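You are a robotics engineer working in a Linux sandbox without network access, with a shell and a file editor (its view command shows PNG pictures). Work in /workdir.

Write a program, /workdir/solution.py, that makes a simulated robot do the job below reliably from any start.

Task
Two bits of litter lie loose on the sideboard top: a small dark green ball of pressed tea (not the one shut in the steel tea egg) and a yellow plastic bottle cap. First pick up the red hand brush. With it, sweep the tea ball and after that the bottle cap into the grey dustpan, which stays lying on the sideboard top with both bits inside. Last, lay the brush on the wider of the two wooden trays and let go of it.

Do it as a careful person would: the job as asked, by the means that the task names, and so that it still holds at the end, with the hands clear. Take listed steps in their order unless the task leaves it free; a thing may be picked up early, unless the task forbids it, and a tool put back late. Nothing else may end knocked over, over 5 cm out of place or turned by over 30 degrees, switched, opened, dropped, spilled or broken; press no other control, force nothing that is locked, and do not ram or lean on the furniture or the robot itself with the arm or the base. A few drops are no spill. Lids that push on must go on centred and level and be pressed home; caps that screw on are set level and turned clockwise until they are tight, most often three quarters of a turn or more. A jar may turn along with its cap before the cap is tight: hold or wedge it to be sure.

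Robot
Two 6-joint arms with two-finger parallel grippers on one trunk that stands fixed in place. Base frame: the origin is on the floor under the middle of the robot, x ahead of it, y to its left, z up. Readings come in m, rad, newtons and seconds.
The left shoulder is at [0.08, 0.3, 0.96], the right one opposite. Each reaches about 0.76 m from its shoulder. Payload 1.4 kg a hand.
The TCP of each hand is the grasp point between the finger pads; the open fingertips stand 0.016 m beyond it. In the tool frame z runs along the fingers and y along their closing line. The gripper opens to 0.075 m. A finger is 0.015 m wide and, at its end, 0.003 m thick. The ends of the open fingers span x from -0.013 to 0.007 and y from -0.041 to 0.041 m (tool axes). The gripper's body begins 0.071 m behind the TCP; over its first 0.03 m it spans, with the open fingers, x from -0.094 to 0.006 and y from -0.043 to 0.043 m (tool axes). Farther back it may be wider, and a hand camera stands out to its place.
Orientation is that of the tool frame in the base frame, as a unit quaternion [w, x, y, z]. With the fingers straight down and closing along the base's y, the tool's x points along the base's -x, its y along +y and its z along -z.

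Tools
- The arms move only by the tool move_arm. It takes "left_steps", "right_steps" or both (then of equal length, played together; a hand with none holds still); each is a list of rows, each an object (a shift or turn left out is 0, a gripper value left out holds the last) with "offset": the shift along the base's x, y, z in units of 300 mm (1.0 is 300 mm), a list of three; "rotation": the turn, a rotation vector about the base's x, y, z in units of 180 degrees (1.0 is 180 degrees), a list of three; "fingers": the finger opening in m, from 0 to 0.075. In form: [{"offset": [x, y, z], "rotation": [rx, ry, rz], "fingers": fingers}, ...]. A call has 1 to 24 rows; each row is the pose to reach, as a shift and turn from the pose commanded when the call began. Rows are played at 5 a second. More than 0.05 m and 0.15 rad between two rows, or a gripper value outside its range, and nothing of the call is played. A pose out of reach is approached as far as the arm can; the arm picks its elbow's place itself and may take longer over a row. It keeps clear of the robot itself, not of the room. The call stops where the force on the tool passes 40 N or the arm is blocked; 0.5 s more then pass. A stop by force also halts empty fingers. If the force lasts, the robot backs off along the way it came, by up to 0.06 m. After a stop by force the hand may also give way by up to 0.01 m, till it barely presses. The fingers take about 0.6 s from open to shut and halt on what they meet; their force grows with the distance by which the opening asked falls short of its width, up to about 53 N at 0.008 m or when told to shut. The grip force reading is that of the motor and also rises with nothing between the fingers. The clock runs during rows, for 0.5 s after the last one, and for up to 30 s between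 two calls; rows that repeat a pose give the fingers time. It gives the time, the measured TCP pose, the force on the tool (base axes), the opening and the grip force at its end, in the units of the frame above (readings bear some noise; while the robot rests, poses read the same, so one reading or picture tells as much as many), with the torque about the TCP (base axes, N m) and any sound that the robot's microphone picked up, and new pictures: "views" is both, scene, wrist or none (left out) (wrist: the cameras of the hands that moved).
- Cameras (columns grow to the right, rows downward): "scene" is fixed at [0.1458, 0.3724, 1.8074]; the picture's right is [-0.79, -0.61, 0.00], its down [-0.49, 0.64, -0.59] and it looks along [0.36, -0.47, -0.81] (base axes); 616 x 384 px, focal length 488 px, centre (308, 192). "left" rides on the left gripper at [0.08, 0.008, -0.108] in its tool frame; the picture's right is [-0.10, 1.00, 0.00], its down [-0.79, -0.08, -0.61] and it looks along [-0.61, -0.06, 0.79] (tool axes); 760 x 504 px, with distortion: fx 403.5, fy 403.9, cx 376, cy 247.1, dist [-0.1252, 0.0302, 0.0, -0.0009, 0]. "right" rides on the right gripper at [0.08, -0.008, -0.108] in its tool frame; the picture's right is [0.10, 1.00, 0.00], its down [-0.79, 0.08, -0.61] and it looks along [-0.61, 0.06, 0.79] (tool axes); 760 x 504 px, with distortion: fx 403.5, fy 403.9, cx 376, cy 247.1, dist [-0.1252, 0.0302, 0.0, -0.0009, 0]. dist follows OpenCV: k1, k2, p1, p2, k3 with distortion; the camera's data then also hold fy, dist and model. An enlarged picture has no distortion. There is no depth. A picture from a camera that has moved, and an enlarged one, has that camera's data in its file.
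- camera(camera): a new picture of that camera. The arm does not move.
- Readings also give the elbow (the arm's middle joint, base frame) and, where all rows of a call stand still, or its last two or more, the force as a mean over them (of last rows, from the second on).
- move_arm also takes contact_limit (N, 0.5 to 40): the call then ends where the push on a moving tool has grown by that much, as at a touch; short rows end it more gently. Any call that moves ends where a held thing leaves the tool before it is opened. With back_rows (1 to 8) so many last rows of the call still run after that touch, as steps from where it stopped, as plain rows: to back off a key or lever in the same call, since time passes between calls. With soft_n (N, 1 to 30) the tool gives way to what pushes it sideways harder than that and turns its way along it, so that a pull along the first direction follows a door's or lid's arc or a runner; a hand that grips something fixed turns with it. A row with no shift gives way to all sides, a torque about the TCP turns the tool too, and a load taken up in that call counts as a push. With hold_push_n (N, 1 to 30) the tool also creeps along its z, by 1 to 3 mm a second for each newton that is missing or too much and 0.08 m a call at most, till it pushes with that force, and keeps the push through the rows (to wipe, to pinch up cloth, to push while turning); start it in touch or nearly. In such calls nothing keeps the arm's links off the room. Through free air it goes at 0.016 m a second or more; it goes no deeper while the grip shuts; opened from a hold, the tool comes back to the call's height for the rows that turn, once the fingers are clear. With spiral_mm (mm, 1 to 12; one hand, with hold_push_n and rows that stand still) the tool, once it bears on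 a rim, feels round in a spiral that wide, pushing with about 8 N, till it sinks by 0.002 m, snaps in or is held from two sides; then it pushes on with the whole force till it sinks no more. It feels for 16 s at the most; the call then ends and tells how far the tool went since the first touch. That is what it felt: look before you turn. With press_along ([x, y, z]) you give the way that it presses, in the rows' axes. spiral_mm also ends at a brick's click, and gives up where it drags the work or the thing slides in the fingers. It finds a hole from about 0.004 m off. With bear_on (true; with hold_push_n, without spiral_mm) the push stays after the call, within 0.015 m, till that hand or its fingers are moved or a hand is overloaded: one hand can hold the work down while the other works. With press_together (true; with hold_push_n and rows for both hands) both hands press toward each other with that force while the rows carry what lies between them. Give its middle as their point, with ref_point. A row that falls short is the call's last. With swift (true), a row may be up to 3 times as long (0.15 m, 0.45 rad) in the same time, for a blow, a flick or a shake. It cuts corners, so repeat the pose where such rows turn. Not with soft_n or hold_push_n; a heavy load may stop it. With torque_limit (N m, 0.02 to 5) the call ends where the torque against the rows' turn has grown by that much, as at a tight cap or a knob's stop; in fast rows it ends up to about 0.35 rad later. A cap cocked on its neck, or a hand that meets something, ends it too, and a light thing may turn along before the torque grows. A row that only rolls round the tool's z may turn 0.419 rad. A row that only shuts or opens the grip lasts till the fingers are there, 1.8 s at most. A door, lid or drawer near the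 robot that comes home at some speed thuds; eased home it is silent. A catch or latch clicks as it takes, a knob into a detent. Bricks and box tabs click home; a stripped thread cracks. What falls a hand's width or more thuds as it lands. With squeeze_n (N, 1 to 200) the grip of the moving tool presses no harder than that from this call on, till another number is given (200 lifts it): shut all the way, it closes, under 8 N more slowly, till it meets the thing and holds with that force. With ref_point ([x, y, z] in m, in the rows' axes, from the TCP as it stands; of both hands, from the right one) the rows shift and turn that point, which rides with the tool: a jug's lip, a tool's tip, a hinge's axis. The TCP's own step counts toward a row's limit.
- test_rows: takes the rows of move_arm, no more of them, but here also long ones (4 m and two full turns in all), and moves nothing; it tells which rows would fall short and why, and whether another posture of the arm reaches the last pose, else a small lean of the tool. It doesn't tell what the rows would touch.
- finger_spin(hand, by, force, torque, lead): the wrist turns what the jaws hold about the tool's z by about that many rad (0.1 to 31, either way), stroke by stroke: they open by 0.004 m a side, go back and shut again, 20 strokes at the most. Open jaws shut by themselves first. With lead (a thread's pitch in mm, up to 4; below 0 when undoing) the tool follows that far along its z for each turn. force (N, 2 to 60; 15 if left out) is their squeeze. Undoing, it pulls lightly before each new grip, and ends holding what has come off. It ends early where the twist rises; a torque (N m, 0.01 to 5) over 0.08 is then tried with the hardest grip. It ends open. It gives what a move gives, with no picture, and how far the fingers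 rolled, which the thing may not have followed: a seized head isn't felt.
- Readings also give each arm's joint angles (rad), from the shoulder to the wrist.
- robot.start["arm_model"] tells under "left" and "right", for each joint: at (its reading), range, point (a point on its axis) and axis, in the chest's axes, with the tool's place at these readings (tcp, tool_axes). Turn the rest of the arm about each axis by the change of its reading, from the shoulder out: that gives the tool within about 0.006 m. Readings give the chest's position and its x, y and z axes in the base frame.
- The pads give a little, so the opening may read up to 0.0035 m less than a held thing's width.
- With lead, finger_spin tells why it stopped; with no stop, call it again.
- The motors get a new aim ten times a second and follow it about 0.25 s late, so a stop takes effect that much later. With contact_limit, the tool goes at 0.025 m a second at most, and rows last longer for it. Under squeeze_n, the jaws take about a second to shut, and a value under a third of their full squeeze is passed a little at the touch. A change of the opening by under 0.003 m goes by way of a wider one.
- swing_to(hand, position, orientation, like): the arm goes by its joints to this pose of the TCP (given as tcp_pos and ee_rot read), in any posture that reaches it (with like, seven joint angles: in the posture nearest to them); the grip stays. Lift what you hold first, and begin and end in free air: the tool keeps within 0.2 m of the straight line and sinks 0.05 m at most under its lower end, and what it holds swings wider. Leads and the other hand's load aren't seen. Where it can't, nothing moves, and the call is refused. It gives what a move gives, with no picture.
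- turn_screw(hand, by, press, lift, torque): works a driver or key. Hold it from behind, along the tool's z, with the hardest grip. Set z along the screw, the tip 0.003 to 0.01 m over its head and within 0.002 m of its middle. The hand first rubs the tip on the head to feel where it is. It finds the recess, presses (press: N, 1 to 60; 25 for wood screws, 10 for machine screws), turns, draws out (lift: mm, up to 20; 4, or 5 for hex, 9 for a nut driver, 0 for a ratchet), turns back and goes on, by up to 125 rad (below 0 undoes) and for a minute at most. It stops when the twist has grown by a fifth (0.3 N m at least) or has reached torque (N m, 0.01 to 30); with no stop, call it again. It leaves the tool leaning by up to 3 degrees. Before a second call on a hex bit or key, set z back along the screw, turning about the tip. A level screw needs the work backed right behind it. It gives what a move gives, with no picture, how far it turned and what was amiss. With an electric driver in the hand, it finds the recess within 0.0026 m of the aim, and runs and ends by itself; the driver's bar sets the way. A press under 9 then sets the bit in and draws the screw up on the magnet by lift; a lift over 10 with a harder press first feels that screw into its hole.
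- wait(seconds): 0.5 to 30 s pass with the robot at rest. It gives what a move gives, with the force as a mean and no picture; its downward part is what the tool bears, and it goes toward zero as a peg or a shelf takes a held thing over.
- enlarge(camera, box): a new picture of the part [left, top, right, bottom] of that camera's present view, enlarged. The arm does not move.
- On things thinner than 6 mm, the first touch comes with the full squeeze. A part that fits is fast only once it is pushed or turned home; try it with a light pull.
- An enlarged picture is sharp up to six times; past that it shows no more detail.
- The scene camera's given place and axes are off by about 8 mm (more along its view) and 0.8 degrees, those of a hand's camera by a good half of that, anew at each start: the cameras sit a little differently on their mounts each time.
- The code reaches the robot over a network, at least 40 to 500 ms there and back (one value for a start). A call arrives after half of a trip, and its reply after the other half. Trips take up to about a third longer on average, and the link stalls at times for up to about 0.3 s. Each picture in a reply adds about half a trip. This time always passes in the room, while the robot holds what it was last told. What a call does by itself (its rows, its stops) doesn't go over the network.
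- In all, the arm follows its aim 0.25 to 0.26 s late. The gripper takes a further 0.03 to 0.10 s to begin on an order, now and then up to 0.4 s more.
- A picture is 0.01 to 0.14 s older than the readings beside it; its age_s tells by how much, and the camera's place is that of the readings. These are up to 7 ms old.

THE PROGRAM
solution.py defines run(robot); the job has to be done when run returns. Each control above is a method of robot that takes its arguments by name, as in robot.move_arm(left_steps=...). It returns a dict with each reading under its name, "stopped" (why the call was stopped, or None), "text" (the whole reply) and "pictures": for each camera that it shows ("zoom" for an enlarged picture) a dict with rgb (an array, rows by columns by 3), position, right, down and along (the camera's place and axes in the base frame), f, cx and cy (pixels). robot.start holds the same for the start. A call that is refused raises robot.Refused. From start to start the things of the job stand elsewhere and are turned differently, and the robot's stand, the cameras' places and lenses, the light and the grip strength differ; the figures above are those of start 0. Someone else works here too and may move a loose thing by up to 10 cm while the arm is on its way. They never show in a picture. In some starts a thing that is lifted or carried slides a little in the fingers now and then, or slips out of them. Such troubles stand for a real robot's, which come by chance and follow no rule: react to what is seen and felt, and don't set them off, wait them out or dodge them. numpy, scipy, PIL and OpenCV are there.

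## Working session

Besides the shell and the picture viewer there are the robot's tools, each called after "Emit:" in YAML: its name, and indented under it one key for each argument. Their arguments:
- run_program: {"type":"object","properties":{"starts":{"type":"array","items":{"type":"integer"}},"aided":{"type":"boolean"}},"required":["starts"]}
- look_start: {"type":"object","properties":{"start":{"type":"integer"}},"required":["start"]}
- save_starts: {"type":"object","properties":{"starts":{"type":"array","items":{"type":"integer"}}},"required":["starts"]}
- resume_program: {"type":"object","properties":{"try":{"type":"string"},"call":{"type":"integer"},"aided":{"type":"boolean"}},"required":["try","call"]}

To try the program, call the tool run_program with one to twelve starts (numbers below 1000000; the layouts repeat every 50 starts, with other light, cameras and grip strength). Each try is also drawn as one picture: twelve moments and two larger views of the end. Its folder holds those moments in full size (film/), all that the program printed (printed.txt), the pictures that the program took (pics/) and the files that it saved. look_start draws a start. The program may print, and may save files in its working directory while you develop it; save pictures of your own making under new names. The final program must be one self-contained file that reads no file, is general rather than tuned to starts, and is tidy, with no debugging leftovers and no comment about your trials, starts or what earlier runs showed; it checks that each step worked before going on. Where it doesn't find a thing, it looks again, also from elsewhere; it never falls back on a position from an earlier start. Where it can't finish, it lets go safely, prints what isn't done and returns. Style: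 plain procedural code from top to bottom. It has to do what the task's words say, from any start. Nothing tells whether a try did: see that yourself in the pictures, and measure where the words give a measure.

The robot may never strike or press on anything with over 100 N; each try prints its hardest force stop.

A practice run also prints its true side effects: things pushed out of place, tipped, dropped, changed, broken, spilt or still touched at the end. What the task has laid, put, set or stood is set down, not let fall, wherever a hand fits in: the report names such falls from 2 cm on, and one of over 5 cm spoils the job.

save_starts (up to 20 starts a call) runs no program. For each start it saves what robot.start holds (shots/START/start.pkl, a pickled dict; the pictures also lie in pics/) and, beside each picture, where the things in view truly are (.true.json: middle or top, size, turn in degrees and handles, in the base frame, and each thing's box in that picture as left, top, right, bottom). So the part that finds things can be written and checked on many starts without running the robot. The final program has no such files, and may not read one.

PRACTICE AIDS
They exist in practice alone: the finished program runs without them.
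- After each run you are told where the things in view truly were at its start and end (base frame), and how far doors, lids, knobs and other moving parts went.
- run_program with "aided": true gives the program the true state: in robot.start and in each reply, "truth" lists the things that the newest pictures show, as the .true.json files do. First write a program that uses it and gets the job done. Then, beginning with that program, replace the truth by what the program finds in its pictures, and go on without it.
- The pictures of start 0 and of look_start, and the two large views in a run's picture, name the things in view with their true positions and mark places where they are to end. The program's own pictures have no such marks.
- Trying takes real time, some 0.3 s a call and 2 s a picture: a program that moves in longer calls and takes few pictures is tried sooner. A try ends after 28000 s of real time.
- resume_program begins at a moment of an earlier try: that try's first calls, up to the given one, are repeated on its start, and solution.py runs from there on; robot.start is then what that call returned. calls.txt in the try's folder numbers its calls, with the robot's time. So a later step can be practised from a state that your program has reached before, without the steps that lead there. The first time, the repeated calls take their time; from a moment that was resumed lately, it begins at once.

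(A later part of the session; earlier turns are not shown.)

Emit:
run_program:
  starts: [36,37,38,39,40,41,42,43,44,45]
  aided: false

```text
start 36: the program ran to its end; ended at 980 s after 719 calls; force stops 5, the hardest at 40 N; side effects: tray wide tipped; tray wide on the floor; dustpan was pushed out of place; tray wide was pushed out of place; dustpan is still touched; picture: runs/046_start36/film.png
truly, at the start (base frame, m): hand brush middle [0.431, 0.155, 0.889], turned -56.0 degrees; pressed tea nugget middle [0.452, -0.064, 0.859], turned -92.0 degrees; dustpan middle [0.541, -0.333, 0.882], turned -93.0 degrees; lid middle [0.52, -0.12, 0.856], turned -90.0 degrees; wide wooden tray middle [0.689, 0.225, 0.859], turned -92.0 degrees; middle left sideboard drawer middle [0.537, -0.389, 0.715], slid to 0.0 (shut 0.0, open 0.32); far left sideboard drawer middle [0.537, 0.094, 0.715], slid to 0.0 (shut 0.0, open 0.32)
truly, at the end (base frame, m): hand brush middle [0.571, 0.219, 0.889], turned -7.0 degrees; pressed tea nugget middle [0.452, -0.064, 0.859], turned -92.0 degrees; dustpan middle [0.275, -0.408, 0.885], turned 138.0 degrees; lid middle [0.52, -0.12, 0.856], turned -90.0 degrees; far left sideboard drawer middle [0.537, 0.094, 0.715], slid to 0.0 (shut 0.0, open 0.32); middle left sideboard drawer middle [0.537, -0.389, 0.715], slid to 0.0 (shut 0.0, open 0.32)
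truly, parts that move: middle left sideboard drawer slides from 0 (shut) to 320 (open) mm: 0 at the start, 0 to 0 on the way, 0 at the end; far left sideboard drawer slides from 0 (shut) to 320 (open) mm: 0 at the start, 0 to 0 on the way, 0 at the end
Stopped: stopped in row 1 (right hand): the force on the tool passed its limit at 40 N (the readings are from after the stop); the commanded pose is now the measured one
Stopped: stopped in row 1 (right hand): the force on the tool passed its limit at 40 N (the readings are from after the stop); the commanded pose is now the measured one
Stopped: stopped in row 1 (right hand): the force on the tool passed its limit at 40 N (the readings are from after the stop); the commanded pose is now the measured one
Stopped: stopped in row 1 (right hand): the force on the tool passed its limit at 40 N (the readings are from after the stop); the commanded pose is now the measured one
Stopped: stopped in row 2 (right hand): the force on the tool passed its limit at 40 N (the readings are from after the stop); the commanded pose is now the measured one
Could not sweep in the tea ball.
Stopped: a pose was out of reach
Giving up: cannot find the wide tray
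Could not lay the brush on the wide tray.
Stopped: stopped in row 1 (right hand): the arm was blocked (hand on something outside); the commanded pose is now the measured one
Stopped: stopped in row 20 (right hand): the arm was blocked; the commanded pose is now the measured one
Giving up: cannot find the dustpan
Could not sweep in the tea ball.
Giving up: cannot find the dustpan
Could not leave the dustpan where it lay.
Giving up: cannot find the wide tray
Could not lay the brush on the wide tray.
Not done: sweep in the tea ball; sweep in the bottle cap; leave the dustpan where it lay; lay the brush on the wide tray.

start 37: the program ran to its end; ended at 338 s after 249 calls; force stops 0; side effects: none; picture: runs/046_start37/film.png
truly, at the start (base frame, m): hand brush middle [0.395, 0.2, 0.889], turned -96.0 degrees; pressed tea nugget middle [0.58, -0.128, 0.859], turned -163.0 degrees; dustpan middle [0.477, -0.351, 0.882], turned 91.0 degrees; lid middle [0.52, -0.12, 0.856], turned -90.0 degrees; wide wooden tray middle [0.64, 0.104, 0.859], turned -175.0 degrees; middle left sideboard drawer middle [0.537, -0.389, 0.715], slid to 0.0 (shut 0.0, open 0.32); far left sideboard drawer middle [0.537, 0.094, 0.715], slid to 0.0 (shut 0.0, open 0.32); narrow wooden tray middle [0.802, -0.207, 0.859], turned -105.0 degrees; torn wrapper scrap middle [0.809, -0.145, 0.86], its own corners [[0.812, -0.157, 0.858], [0.793, -0.149, 0.858], [0.805, -0.142, 0.861], [0.822, -0.132, 0.858]], 100% lying open
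truly, at the end (base frame, m): hand brush middle [0.624, 0.101, 0.897], turned 5.0 degrees; pressed tea nugget middle [0.406, -0.308, 0.863], turned 179.0 degrees; dustpan middle [0.477, -0.35, 0.882], turned 91.0 degrees; lid middle [0.468, -0.312, 0.86], turned -19.0 degrees; wide wooden tray middle [0.64, 0.104, 0.859], turned -175.0 degrees; narrow wooden tray middle [0.802, -0.207, 0.859], turned -105.0 degrees
truly, parts that move: middle left sideboard drawer slides from 0 (shut) to 320 (open) mm: 0 at the start, 0 to 0 on the way, 0 at the end; far left sideboard drawer slides from 0 (shut) to 320 (open) mm: 0 at the start, 0 to 0 on the way, 0 at the end
Done.

start 38: the program ran to its end; ended at 378 s after 265 calls; force stops 0; side effects: none; picture: runs/046_start38/film.png
truly, at the start (base frame, m): hand brush middle [0.403, 0.173, 0.889], turned -93.0 degrees; pressed tea nugget middle [0.471, -0.049, 0.859], turned 151.0 degrees; dustpan middle [0.59, -0.308, 0.882], turned 90.0 degrees; lid middle [0.52, -0.07, 0.856], turned -90.0 degrees; wide wooden tray middle [0.754, 0.248, 0.859], turned 108.0 degrees; middle left sideboard drawer middle [0.537, -0.339, 0.715], slid to 0.0 (shut 0.0, open 0.32); far left sideboard drawer middle [0.537, 0.144, 0.715], slid to 0.0 (shut 0.0, open 0.32); narrow wooden tray middle [0.802, -0.157, 0.859], turned -105.0 degrees
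truly, at the end (base frame, m): hand brush middle [0.712, 0.252, 0.897], turned -25.0 degrees; pressed tea nugget middle [0.53, -0.242, 0.863], turned 146.0 degrees; dustpan middle [0.59, -0.308, 0.882], turned 91.0 degrees; lid middle [0.615, -0.256, 0.86], turned -63.0 degrees; wide wooden tray middle [0.754, 0.248, 0.859], turned 108.0 degrees; narrow wooden tray middle [0.802, -0.157, 0.859], turned -105.0 degrees; glass middle [0.898, -0.374, 0.893], turned -90.0 degrees; empty tea wrapper middle [0.829, -0.131, 0.862], its own corners [[0.799, -0.119, 0.858], [0.806, -0.17, 0.862], [0.875, -0.152, 0.87], [0.859, -0.088, 0.861]], 100% lying open; torn wrapper scrap middle [0.809, -0.095, 0.86], its own corners [[0.812, -0.107, 0.858], [0.793, -0.099, 0.858], [0.805, -0.092, 0.861], [0.822, -0.082, 0.858]], 100% lying open
truly, parts that move: middle left sideboard drawer slides from 0 (shut) to 320 (open) mm: 0 at the start, 0 to 0 on the way, 0 at the end; far left sideboard drawer slides from 0 (shut) to 320 (open) mm: 0 at the start, 0 to 0 on the way, 0 at the end
Done.

start 39: the program ran to its end; ended at 529 s after 350 calls; force stops 0; side effects: none; picture: runs/046_start39/film.png
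truly, at the start (base frame, m): hand brush middle [0.459, 0.25, 0.889], turned -98.0 degrees; pressed tea nugget middle [0.464, -0.083, 0.859], turned 84.0 degrees; dustpan middle [0.499, -0.304, 0.882], turned 83.0 degrees; lid middle [0.52, -0.07, 0.856], turned -90.0 degrees; wide wooden tray middle [0.727, 0.256, 0.859], turned -10.0 degrees; far left sideboard drawer middle [0.537, 0.144, 0.715], slid to 0.0 (shut 0.0, open 0.32); middle left sideboard drawer middle [0.537, -0.339, 0.715], slid to 0.0 (shut 0.0, open 0.32)
truly, at the end (base frame, m): hand brush middle [0.711, 0.26, 0.897], turned -10.0 degrees; pressed tea nugget middle [0.438, -0.241, 0.863], turned -103.0 degrees; dustpan middle [0.496, -0.308, 0.882], turned 83.0 degrees; lid middle [0.48, -0.249, 0.86], turned -53.0 degrees; wide wooden tray middle [0.727, 0.256, 0.859], turned -10.0 degrees; narrow wooden tray middle [0.802, -0.157, 0.859], turned -105.0 degrees
truly, parts that move: far left sideboard drawer slides from 0 (shut) to 320 (open) mm: 0 at the start, 0 to 0 on the way, 0 at the end; middle left sideboard drawer slides from 0 (shut) to 320 (open) mm: 0 at the start, 0 to 0 on the way, 0 at the end
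Done.

start 40: the program ran to its end; ended at 476 s after 288 calls; force stops 0; side effects: none; picture: runs/046_start40/film.png
truly, at the start (base frame, m): hand brush middle [0.532, 0.14, 0.889], turned 88.0 degrees; pressed tea nugget middle [0.703, -0.118, 0.859], turned -18.0 degrees; dustpan middle [0.64, -0.358, 0.882], turned 90.0 degrees; lid middle [0.57, -0.12, 0.856], turned -90.0 degrees; wide wooden tray middle [0.772, 0.153, 0.859], turned 165.0 degrees; middle left sideboard drawer middle [0.587, -0.389, 0.715], slid to 0.0 (shut 0.0, open 0.32); far left sideboard drawer middle [0.587, 0.094, 0.715], slid to 0.0 (shut 0.0, open 0.32)
truly, at the end (base frame, m): hand brush middle [0.74, 0.159, 0.897], turned -13.0 degrees; pressed tea nugget middle [0.621, -0.347, 0.862], turned -54.0 degrees; dustpan middle [0.639, -0.359, 0.882], turned 91.0 degrees; lid middle [0.62, -0.31, 0.86], turned -81.0 degrees; wide wooden tray middle [0.772, 0.153, 0.859], turned 165.0 degrees; narrow wooden tray middle [0.852, -0.207, 0.859], turned -105.0 degrees; glass middle [0.948, -0.424, 0.893], turned -90.0 degrees; empty tea wrapper middle [0.879, -0.181, 0.862], its own corners [[0.849, -0.169, 0.858], [0.856, -0.22, 0.862], [0.925, -0.202, 0.87], [0.909, -0.138, 0.861]], 100% lying open; torn wrapper scrap middle [0.859, -0.145, 0.86], its own corners [[0.862, -0.157, 0.858], [0.843, -0.149, 0.858], [0.855, -0.142, 0.861], [0.872, -0.132, 0.858]], 100% lying open
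truly, parts that move: middle left sideboard drawer slides from 0 (shut) to 320 (open) mm: 0 at the start, 0 to 0 on the way, 0 at the end; far left sideboard drawer slides from 0 (shut) to 320 (open) mm: 0 at the start, 0 to 0 on the way, 0 at the end
Done.

start 41: the program ran to its end; ended at 447 s after 282 calls; force stops 0; side effects: none; picture: runs/046_start41/film.png
truly, at the start (base frame, m): hand brush middle [0.551, 0.103, 0.889], turned -177.0 degrees; pressed tea nugget middle [0.572, 0.042, 0.859], turned -117.0 degrees; dustpan middle [0.54, -0.308, 0.882], turned 90.0 degrees; lid middle [0.47, -0.07, 0.856], turned -90.0 degrees; wide wooden tray middle [0.598, 0.318, 0.859], turned 3.0 degrees; far left sideboard drawer middle [0.487, 0.144, 0.715], slid to 0.0 (shut 0.0, open 0.32); middle left sideboard drawer middle [0.487, -0.339, 0.715], slid to 0.0 (shut 0.0, open 0.32)
truly, at the end (base frame, m): hand brush middle [0.573, 0.043, 0.88], turned -125.0 degrees; pressed tea nugget middle [0.665, -0.018, 0.859], turned -89.0 degrees; dustpan middle [0.54, -0.308, 0.882], turned 90.0 degrees; lid middle [0.467, -0.175, 0.864], turned -78.0 degrees; wide wooden tray middle [0.598, 0.318, 0.859], turned 3.0 degrees; torn wrapper scrap middle [0.759, -0.095, 0.86], its own corners [[0.762, -0.107, 0.858], [0.743, -0.099, 0.858], [0.755, -0.092, 0.861], [0.772, -0.082, 0.858]], 100% lying open; empty tea wrapper middle [0.779, -0.131, 0.862], its own corners [[0.749, -0.119, 0.858], [0.756, -0.17, 0.862], [0.825, -0.152, 0.87], [0.809, -0.088, 0.861]], 100% lying open; narrow wooden tray middle [0.752, -0.157, 0.859], turned -105.0 degrees; middle left sideboard drawer middle [0.487, -0.339, 0.715], slid to 0.0 (shut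 0.0, open 0.32)
truly, parts that move: far left sideboard drawer slides from 0 (shut) to 320 (open) mm: 0 at the start, 0 to 0 on the way, 0 at the end; middle left sideboard drawer slides from 0 (shut) to 320 (open) mm: 0 at the start, 0 to 0 on the way, 0 at the end
Stopped: the fingers missed the handle
Stopped: the fingers missed the handle
Stopped: the fingers missed the handle
Stopped: the fingers missed the handle
Stopped: the fingers missed the handle
Could not pick up the brush.
Not done: pick up the brush; sweep in the tea ball; sweep in the bottle cap; leave the dustpan where it lay; lay the brush on the wide tray; check the litter.

start 42: the program ran to its end; ended at 405 s after 288 calls; force stops 0; side effects: none; picture: runs/046_start42/film.png
truly, at the start (base frame, m): hand brush middle [0.454, 0.105, 0.889], turned -120.0 degrees; pressed tea nugget middle [0.584, -0.08, 0.859], turned -75.0 degrees; dustpan middle [0.503, -0.371, 0.882], turned 110.0 degrees; lid middle [0.52, -0.07, 0.856], turned -90.0 degrees; wide wooden tray middle [0.727, 0.27, 0.859], turned -19.0 degrees; middle left sideboard drawer middle [0.537, -0.339, 0.715], slid to 0.0 (shut 0.0, open 0.32); far left sideboard drawer middle [0.537, 0.144, 0.715], slid to 0.0 (shut 0.0, open 0.32); narrow wooden tray middle [0.802, -0.157, 0.859], turned -105.0 degrees
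truly, at the end (base frame, m): hand brush middle [0.713, 0.277, 0.897], turned -19.0 degrees; pressed tea nugget middle [0.424, -0.335, 0.863], turned -11.0 degrees; dustpan middle [0.503, -0.373, 0.882], turned 109.0 degrees; lid middle [0.459, -0.333, 0.86], turned -57.0 degrees; wide wooden tray middle [0.727, 0.27, 0.859], turned -19.0 degrees; middle left sideboard drawer middle [0.537, -0.339, 0.715], slid to 0.0 (shut 0.0, open 0.32)
truly, parts that move: middle left sideboard drawer slides from 0 (shut) to 320 (open) mm: 0 at the start, 0 to 0 on the way, 0 at the end; far left sideboard drawer slides from 0 (shut) to 320 (open) mm: 0 at the start, 0 to 0 on the way, 0 at the end; middle right sideboard drawer slides from 0 (shut) to 320 (open) mm: 0 at the start, 0 to 0 on the way, 0 at the end
Done.

start 43: the program ran to its end; ended at 389 s after 259 calls; force stops 0; side effects: none; picture: runs/046_start43/film.png
truly, at the start (base frame, m): hand brush middle [0.402, 0.111, 0.889], turned 102.0 degrees; pressed tea nugget middle [0.612, 0.011, 0.859], turned -113.0 degrees; dustpan middle [0.59, -0.258, 0.882], turned 90.0 degrees; lid middle [0.52, -0.02, 0.856], turned -90.0 degrees; wide wooden tray middle [0.682, 0.318, 0.859], turned 124.0 degrees; middle left sideboard drawer middle [0.537, -0.289, 0.715], slid to 0.0 (shut 0.0, open 0.32); far left sideboard drawer middle [0.537, 0.194, 0.715], slid to 0.0 (shut 0.0, open 0.32); narrow wooden tray middle [0.802, -0.107, 0.859], turned -105.0 degrees
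truly, at the end (base frame, m): hand brush middle [0.67, 0.33, 0.897], turned -42.0 degrees; pressed tea nugget middle [0.533, -0.291, 0.862], turned -87.0 degrees; dustpan middle [0.554, -0.319, 0.882], turned 90.0 degrees; lid middle [0.523, -0.264, 0.86], turned -62.0 degrees; wide wooden tray middle [0.682, 0.318, 0.859], turned 124.0 degrees; glass middle [0.898, -0.324, 0.893], turned -90.0 degrees; narrow wooden tray middle [0.802, -0.107, 0.859], turned -105.0 degrees
truly, parts that move: middle left sideboard drawer slides from 0 (shut) to 320 (open) mm: 0 at the start, 0 to 0 on the way, 0 at the end; far left sideboard drawer slides from 0 (shut) to 320 (open) mm: 0 at the start, 0 to 0 on the way, 0 at the end
Done.

start 44: the program ran to its end; ended at 1346 s after 982 calls; force stops 0; side effects: none; picture: runs/046_start44/film.png
truly, at the start (base frame, m): hand brush middle [0.445, 0.118, 0.889], turned 83.0 degrees; pressed tea nugget middle [0.595, -0.117, 0.859], turned 20.0 degrees; dustpan middle [0.503, -0.345, 0.882], turned -89.0 degrees; lid middle [0.52, -0.12, 0.856], turned -90.0 degrees; wide wooden tray middle [0.71, 0.228, 0.859], turned -145.0 degrees; middle left sideboard drawer middle [0.537, -0.389, 0.715], slid to 0.0 (shut 0.0, open 0.32); far left sideboard drawer middle [0.537, 0.094, 0.715], slid to 0.0 (shut 0.0, open 0.32); narrow wooden tray middle [0.802, -0.207, 0.859], turned -105.0 degrees
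truly, at the end (base frame, m): hand brush middle [0.772, 0.216, 0.877], turned 21.0 degrees; pressed tea nugget middle [0.595, -0.117, 0.859], turned 20.0 degrees; dustpan middle [0.563, -0.394, 0.882], turned -88.0 degrees; lid middle [0.52, -0.12, 0.856], turned -90.0 degrees; wide wooden tray middle [0.734, 0.234, 0.859], turned -144.0 degrees; middle left sideboard drawer middle [0.537, -0.389, 0.715], slid to 0.0 (shut 0.0, open 0.32); narrow wooden tray middle [0.802, -0.207, 0.859], turned -105.0 degrees; torn wrapper scrap middle [0.809, -0.145, 0.86], its own corners [[0.812, -0.157, 0.858], [0.793, -0.149, 0.858], [0.805, -0.142, 0.861], [0.822, -0.132, 0.858]], 100% lying open; empty tea wrapper middle [0.829, -0.181, 0.862], its own corners [[0.799, -0.169, 0.858], [0.806, -0.22, 0.862], [0.875, -0.202, 0.87], [0.859, -0.138, 0.861]], 100% lying open; glass middle [0.898, -0.424, 0.893], turned -90.0 degrees
truly, parts that move: middle left sideboard drawer slides from 0 (shut) to 320 (open) mm: 0 at the start, 0 to 0 on the way, 0 at the end; far left sideboard drawer slides from 0 (shut) to 320 (open) mm: 0 at the start, 0 to 0 on the way, 0 at the end
Could not sweep in the tea ball.
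Stopped: the fingers missed the handle
Stopped: the fingers missed the handle
Stopped: the fingers missed the handle
Stopped: the fingers missed the handle
Stopped: the fingers missed the handle
Stopped: the fingers missed the handle
Stopped: the fingers missed the handle
Stopped: the fingers missed the handle
Stopped: the fingers missed the handle
Stopped: the fingers missed the handle
Stopped: the fingers missed the handle
Stopped: the fingers missed the handle
Stopped: the fingers missed the handle
Could not sweep in the tea ball.
Stopped: the fingers missed the handle
Stopped: the fingers missed the handle
Stopped: the fingers missed the handle
Stopped: the fingers missed the handle
Stopped: the fingers missed the handle
Stopped: the fingers missed the handle
Stopped: the fingers missed the handle
Stopped: the fingers missed the handle
Stopped: the fingers missed the handle
Could not lay the brush on the wide tray.
Not done: sweep in the tea ball; sweep in the bottle cap; lay the brush on the wide tray.

start 45: the program ran to its end; ended at 346 s after 262 calls; force stops 0; side effects: none; picture: runs/046_start45/film.png
truly, at the start (base frame, m): hand brush middle [0.517, 0.158, 0.889], turned 76.0 degrees; pressed tea nugget middle [0.688, 0.04, 0.859], turned 131.0 degrees; dustpan middle [0.64, -0.258, 0.882], turned 90.0 degrees; lid middle [0.57, -0.02, 0.856], turned -90.0 degrees; wide wooden tray middle [0.757, 0.311, 0.859], turned -10.0 degrees; middle left sideboard drawer middle [0.587, -0.289, 0.715], slid to 0.0 (shut 0.0, open 0.32); far left sideboard drawer middle [0.587, 0.194, 0.715], slid to 0.0 (shut 0.0, open 0.32)
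truly, at the end (base frame, m): hand brush middle [0.744, 0.314, 0.897], turned -8.0 degrees; pressed tea nugget middle [0.589, -0.202, 0.863], turned 127.0 degrees; dustpan middle [0.64, -0.262, 0.882], turned 90.0 degrees; lid middle [0.621, -0.21, 0.86], turned -61.0 degrees; wide wooden tray middle [0.757, 0.311, 0.859], turned -10.0 degrees; narrow wooden tray middle [0.852, -0.107, 0.859], turned -105.0 degrees; glass middle [0.948, -0.324, 0.893], turned -90.0 degrees; empty tea wrapper middle [0.879, -0.081, 0.862], its own corners [[0.849, -0.069, 0.858], [0.856, -0.12, 0.862], [0.925, -0.102, 0.87], [0.909, -0.038, 0.861]], 100% lying open; torn wrapper scrap middle [0.859, -0.045, 0.86], its own corners [[0.862, -0.057, 0.858], [0.843, -0.049, 0.858], [0.855, -0.042, 0.861], [0.872, -0.032, 0.858]], 100% lying open
truly, parts that move: middle left sideboard drawer slides from 0 (shut) to 320 (open) mm: 0 at the start, 0 to 0 on the way, 0 at the end; far left sideboard drawer slides from 0 (shut) to 320 (open) mm: 0 at the start, 0 to 0 on the way, 0 at the end
Done.
```

View /workdir/runs/046_start36/film.png

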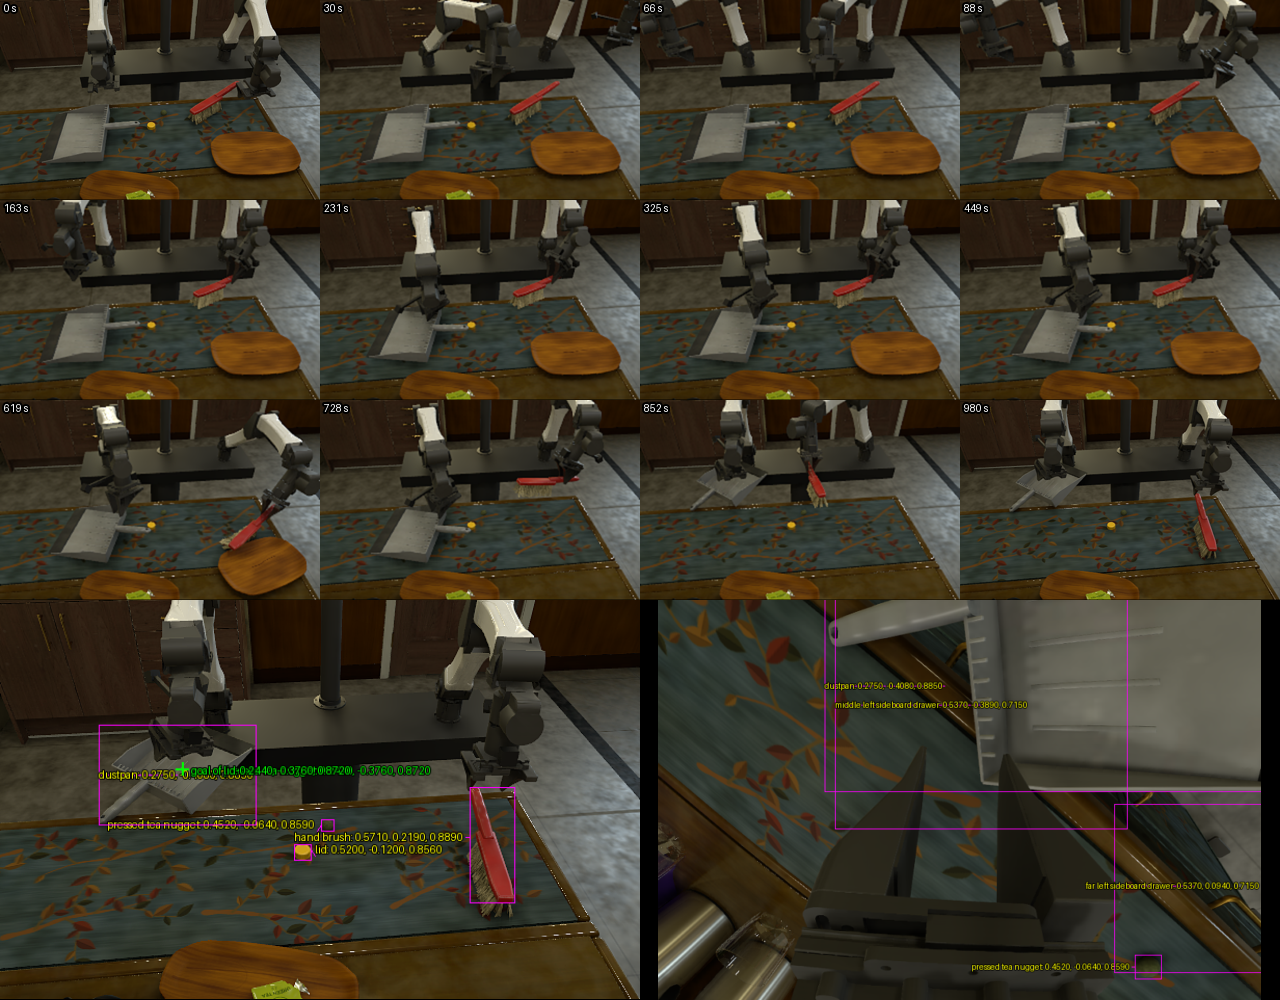

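View /workdir/runs/046_start44/film.png

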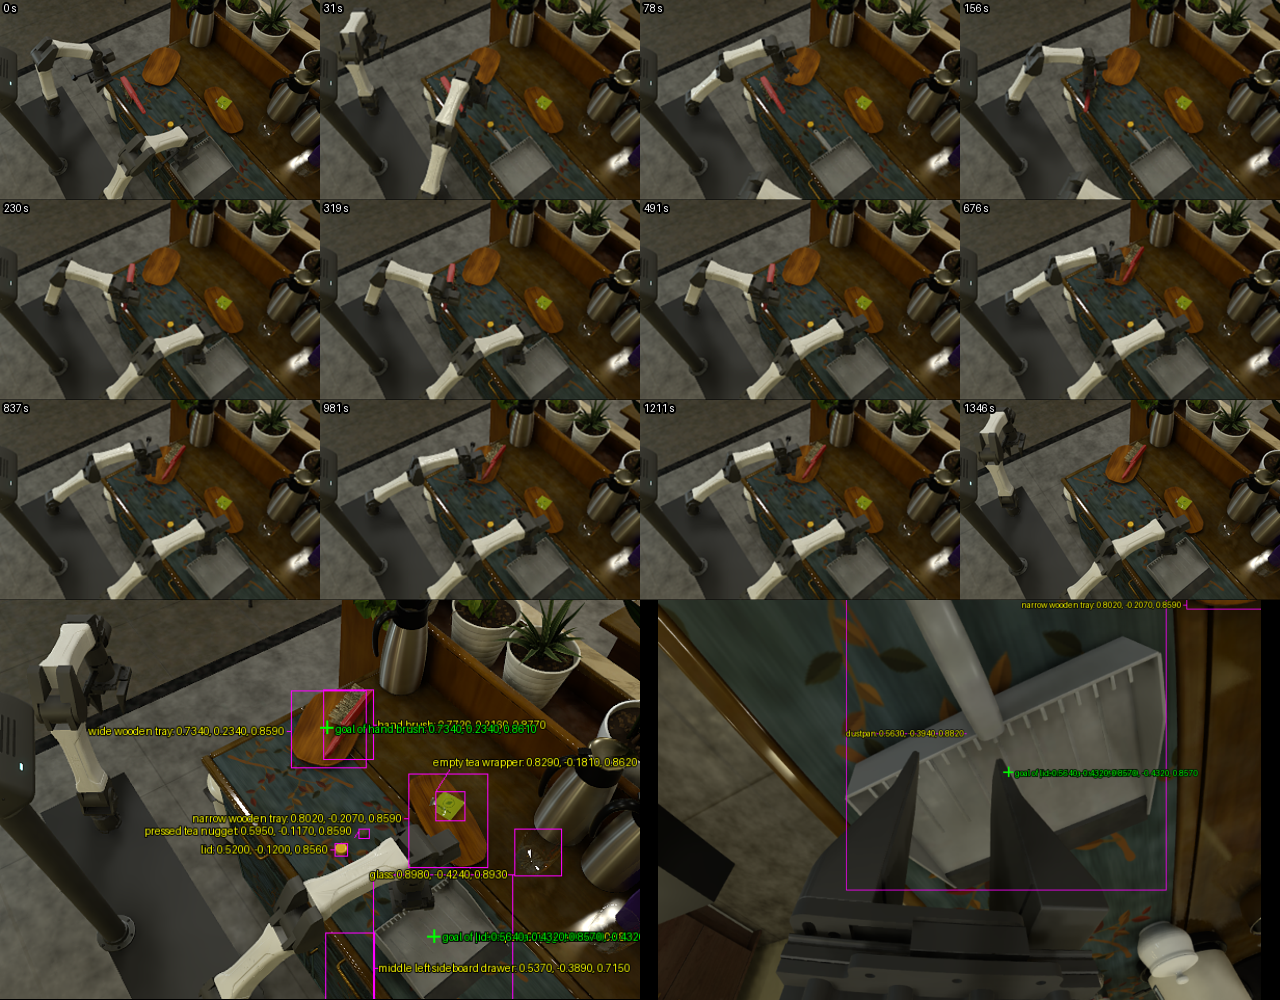

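View /workdir/runs/046_start41/film.png

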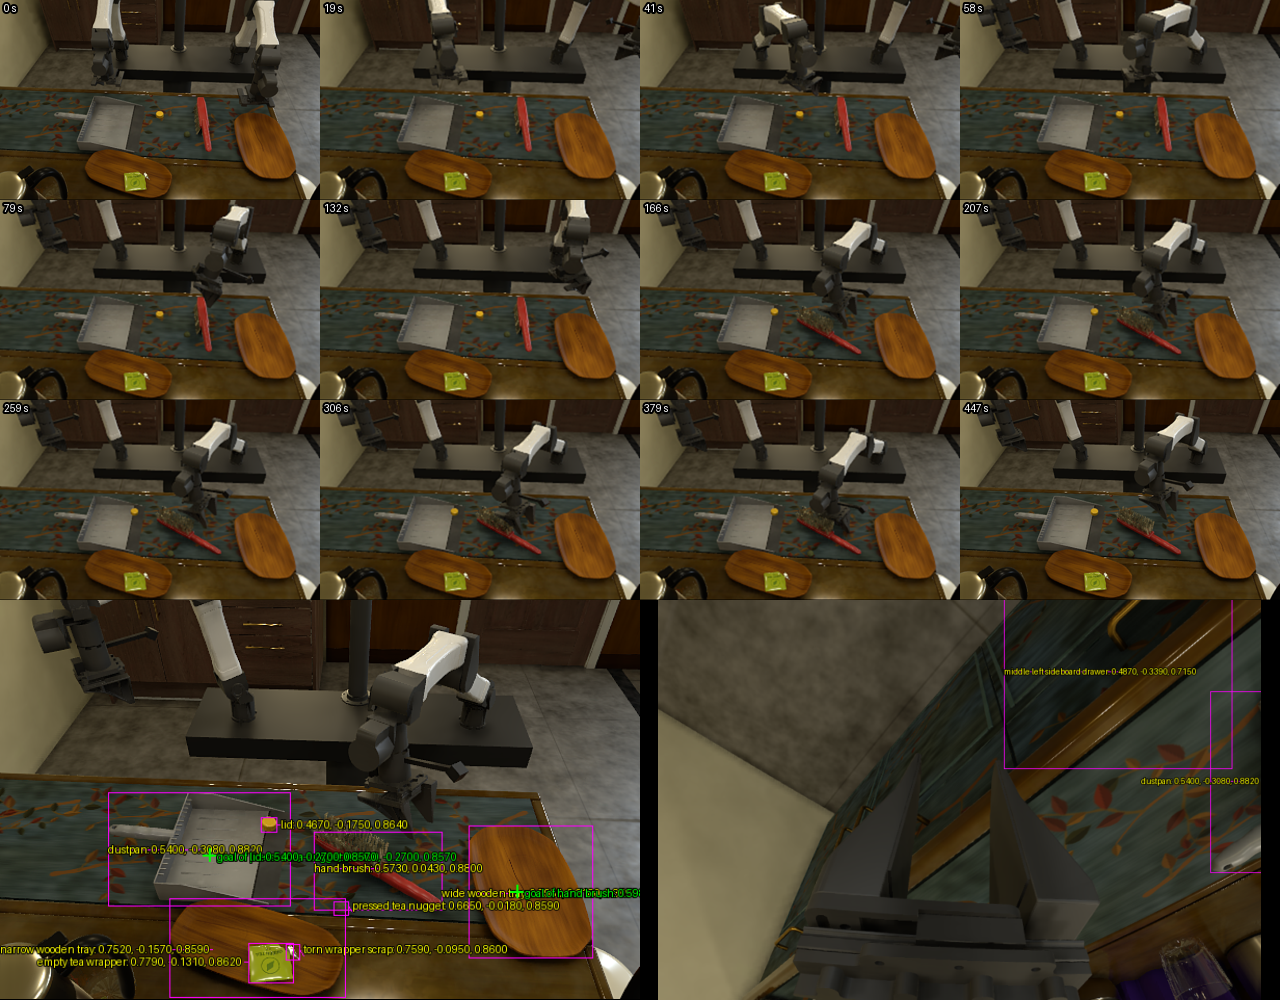

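```bash
cd /workdir; sed -n 50,86p runs/046_start41/calls.txt | tr '\n' ';'; echo; ls runs/046_start41/pics | grep png | sed -n 18,45p | tr '\n' ' '; cat dev/mont.py; cat dev/p3.py
```

```text
50 92.4 s move_arm;51 93.8 s move_arm;52 122.9 s move_arm;53 123.0 s enlarge;54 123.2 s camera;55 123.4 s camera;56 132.2 s move_arm;57 136.8 s move_arm;58 138.3 s move_arm;59 139.1 s move_arm;60 139.2 s enlarge;61 139.3 s camera;62 139.5 s camera;63 144.7 s move_arm;64 145.7 s move_arm;65 147.0 s move_arm;66 148.0 s move_arm;67 150.0 s move_arm;68 153.1 s move_arm;69 155.3 s move_arm;70 156.9 s move_arm;71 157.9 s move_arm;72 158.7 s move_arm;73 158.8 s enlarge;74 159.0 s camera;75 159.2 s camera;76 166.0 s move_arm;77 167.6 s move_arm;78 168.4 s move_arm;79 168.5 s enlarge;80 168.7 s camera;81 168.9 s camera;82 174.1 s move_arm;83 175.1 s move_arm;84 176.2 s move_arm;85 177.4 s move_arm;86 179.4 s move_arm;
055_left.png 060_left.png 064_left.png 070_zoom.png 071_left.png 072_right.png 078_zoom.png 079_left.png 081_right.png 094_zoom.png 095_left.png 096_right.png 101_zoom.png 102_left.png 103_right.png 116_zoom.png 117_left.png 118_right.png 123_zoom.png 124_left.png 125_right.png 127_zoom.png 128_left.png 129_right.png 134_zoom.png 135_left.png 136_right.png 138_zoom.png import sys,cv2,numpy as np
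out,cols,w=sys.argv[1],int(sys.argv[2]),int(sys.argv[3])
ims=[]
for f in sys.argv[4:]:
    im=cv2.imread(f); im=cv2.resize(im,(w,int(w*0.64)),interpolation=cv2.INTER_AREA if im.shape[1]>w else cv2.INTER_CUBIC); cv2.putText(im,f.split('/')[-1][:-4],(3,16),0,0.55,(0,255,255),1); ims.append(im)
while len(ims)%cols: ims.append(ims[0]*0)
cv2.imwrite(out,np.vstack([np.hstack(ims[i:i+cols]) for i in range(0,len(ims),cols)]),[1,92])
from lay import *
import core
for n,L,e in layouts():
    job={'errors':np.zeros(42),'places':dict(L),'front edge':e,'grip':handle_grip(*SWEEP_GRIP),'brush':on_top(L['brush'])}
    rm=lambda P,g:np.array([joint_room(job['errors'],'left',B@g) for B in (on_top(P),on_top(P,.02),carried(P))]).round(2)
    out='%2d yaw %4d %s'%(n,np.degrees(L['brush'][2]),rm(L['brush'],job['grip']))
    P=plan_laying(job); out+=' lay %s off %s'%(rm(P,job['grip']),(np.ravel(seen_from(L['wide tray'],P))*1e3).round())
    if joint_room(job['errors'],'left',raised(job['brush'],.03)@job['grip'])<0:
        G=[(yaw,tilt) for yaw in (0, np.pi) for tilt in (0, 0.3, -0.3, 0.45)]
        P,g=plan_standing(job,[handle_grip(-0.055,*a) for a in G]); out+=' turn %s %s %s'%(rm(L['brush'],g),rm(P,g),np.round(G[np.argmin(DBG['plan'])],1))
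    print(out)
```

```bash
cd /workdir; P=runs/046_start41/pics; python dev/mont.py dev/a.jpg 2 600 $P/078_zoom.png $P/079_left.png $P/094_zoom.png $P/095_left.png; cat dev/lay.py; cat dev/p2.py
```

```text
import sys,json,glob; sys.path.insert(0,'/workdir')
from core import *
NM={'tea ball':'pressed tea nugget','bottle cap':'lid','brush':'hand brush','dustpan':'dustpan','wide tray':'wide wooden tray'}
def layouts():
    for n in range(36):
        T={}
        for f in glob.glob('/workdir/shots/%d/pics/*.true.json'%n):
            T.update({t['name']:t for t in json.load(open(f))['things']})
        if not all(v in T for v in NM.values()):
            if T: print('#',n,'lacks',[k for k,v in NM.items() if v not in T])
            continue
        L={}
        for k,v in NM.items():
            t=T[v]; p=np.r_[t['centre'][:2],np.radians(t['yaw'])]
            if k=='dustpan': p[:2]+=0.1715*np.array([np.cos(p[2]),np.sin(p[2])])
            L[k]=p
        c=L['bottle cap']; L['narrow tray']=np.array([c[0]+.282,c[1]-.087,np.radians(-105)])
        yield n,L,c[0]-0.15
if __name__=='__main__':
    for n,L,e in layouts():
        f=lambda p:'%4d %4d %4d'%(p[0]*1e3,p[1]*1e3,np.degrees(p[2]))
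        g=lambda k:'%4d %4d'%tuple(np.ravel(seen_from(L['dustpan'],L[k]))*1e3)
        print('%2d'%n,'br',f(L['brush']),'| pan',f(L['dustpan']),'| tray',f(L['wide tray']),'| cap',f(L['bottle cap'])[:9],'(',g('bottle cap'),') tea',f(L['tea ball'])[:9],'(',g('tea ball'),')')
from p1 import *
ims=[]
def br(im,B,c):
    cv2.polylines(im,[px(apply(B,[[-.142,0,0],[0,0,0]]))],False,c,2); cv2.polylines(im,[px(apply(B,[[.13,0,0],[0,0,0]]))],False,c,9)
for n,L,e in layouts():
    im=base(n,L,e); t=time.time()
    job={'errors':np.zeros(42),'places':dict(L),'front edge':e,'grip':handle_grip(*SWEEP_GRIP),'brush':on_top(L['brush'])}
    room=joint_room(job['errors'],'left',np.array([job['brush'],raised(job['brush'],CARRY)])@job['grip']).min()
    out='%2d yaw %4d room %.2f'%(n,np.degrees(L['brush'][2]),room); br(im,job['brush'],(0,0,255))
    P=plan_laying(job); br(im,on_top(P),(0,160,0)); out+=' lay %.0f %.2f'%(DBG['plan'][0],joint_room(job['errors'],'left',on_top(P,.008)@job['grip']))
    if room<0.05:
        P,g=plan_standing(job,[handle_grip(-0.055, yaw, tilt) for yaw in (0, np.pi) for tilt in (0, 0.3, -0.3, 0.6)]); out+=' %s'%np.array(DBG['plan']).astype(int); br(im,on_top(P),(255,0,0))
    plan_pinch(job); print(out,np.array(DBG['plan']).astype(int)); ims.append(im)
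sheet(ims,'/workdir/dev/a.png')
```

View /workdir/dev/a.jpg

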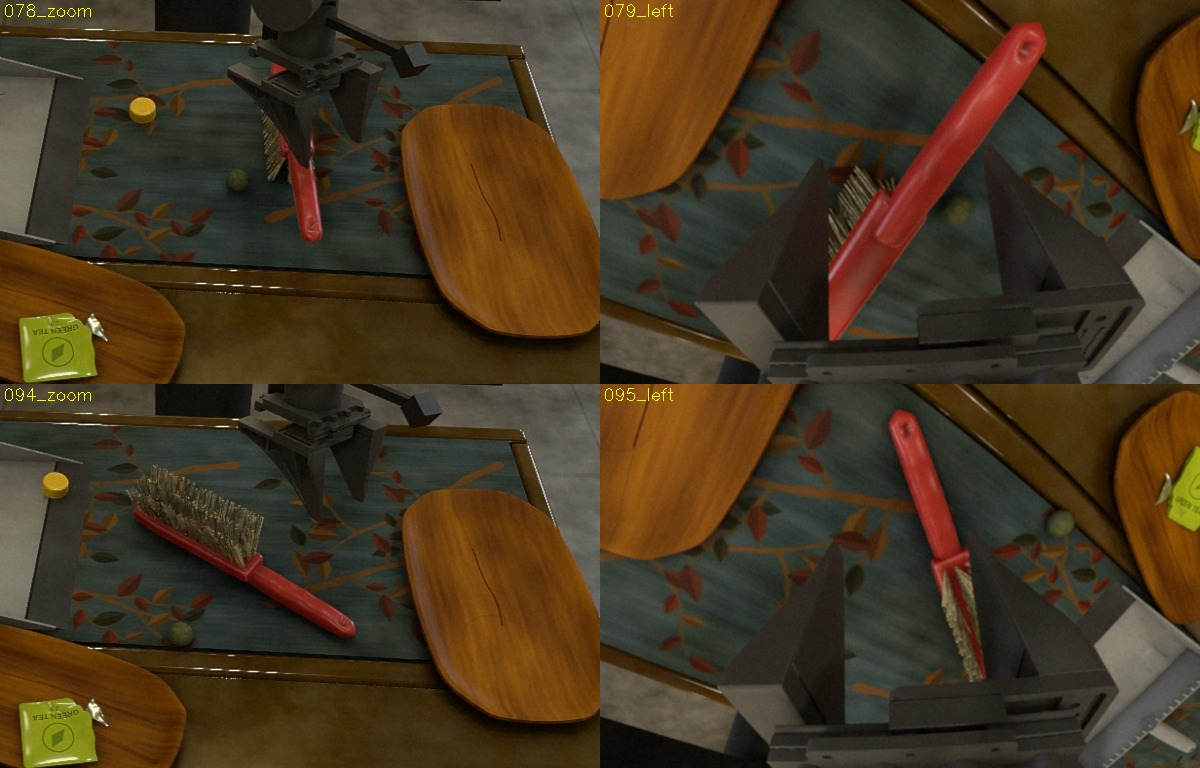

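Emit:
save_starts:
  starts: [36,37,38,39,40,41,42,43,44,45]

```text
shots/36: start.pkl, pics/000_scene.true.json, pics/000_right.true.json, pics/000_left.true.json
shots/37: start.pkl, pics/000_scene.true.json, pics/000_right.true.json, pics/000_left.true.json
shots/38: start.pkl, pics/000_scene.true.json, pics/000_right.true.json, pics/000_left.true.json
shots/39: start.pkl, pics/000_scene.true.json, pics/000_right.true.json, pics/000_left.true.json
shots/40: start.pkl, pics/000_scene.true.json, pics/000_right.true.json, pics/000_left.true.json
shots/41: start.pkl, pics/000_scene.true.json, pics/000_right.true.json, pics/000_left.true.json
shots/42: start.pkl, pics/000_scene.true.json, pics/000_right.true.json, pics/000_left.true.json
shots/43: start.pkl, pics/000_scene.true.json, pics/000_right.true.json, pics/000_left.true.json
shots/44: start.pkl, pics/000_scene.true.json, pics/000_right.true.json, pics/000_left.true.json
shots/45: start.pkl, pics/000_scene.true.json, pics/000_right.true.json, pics/000_left.true.json
```

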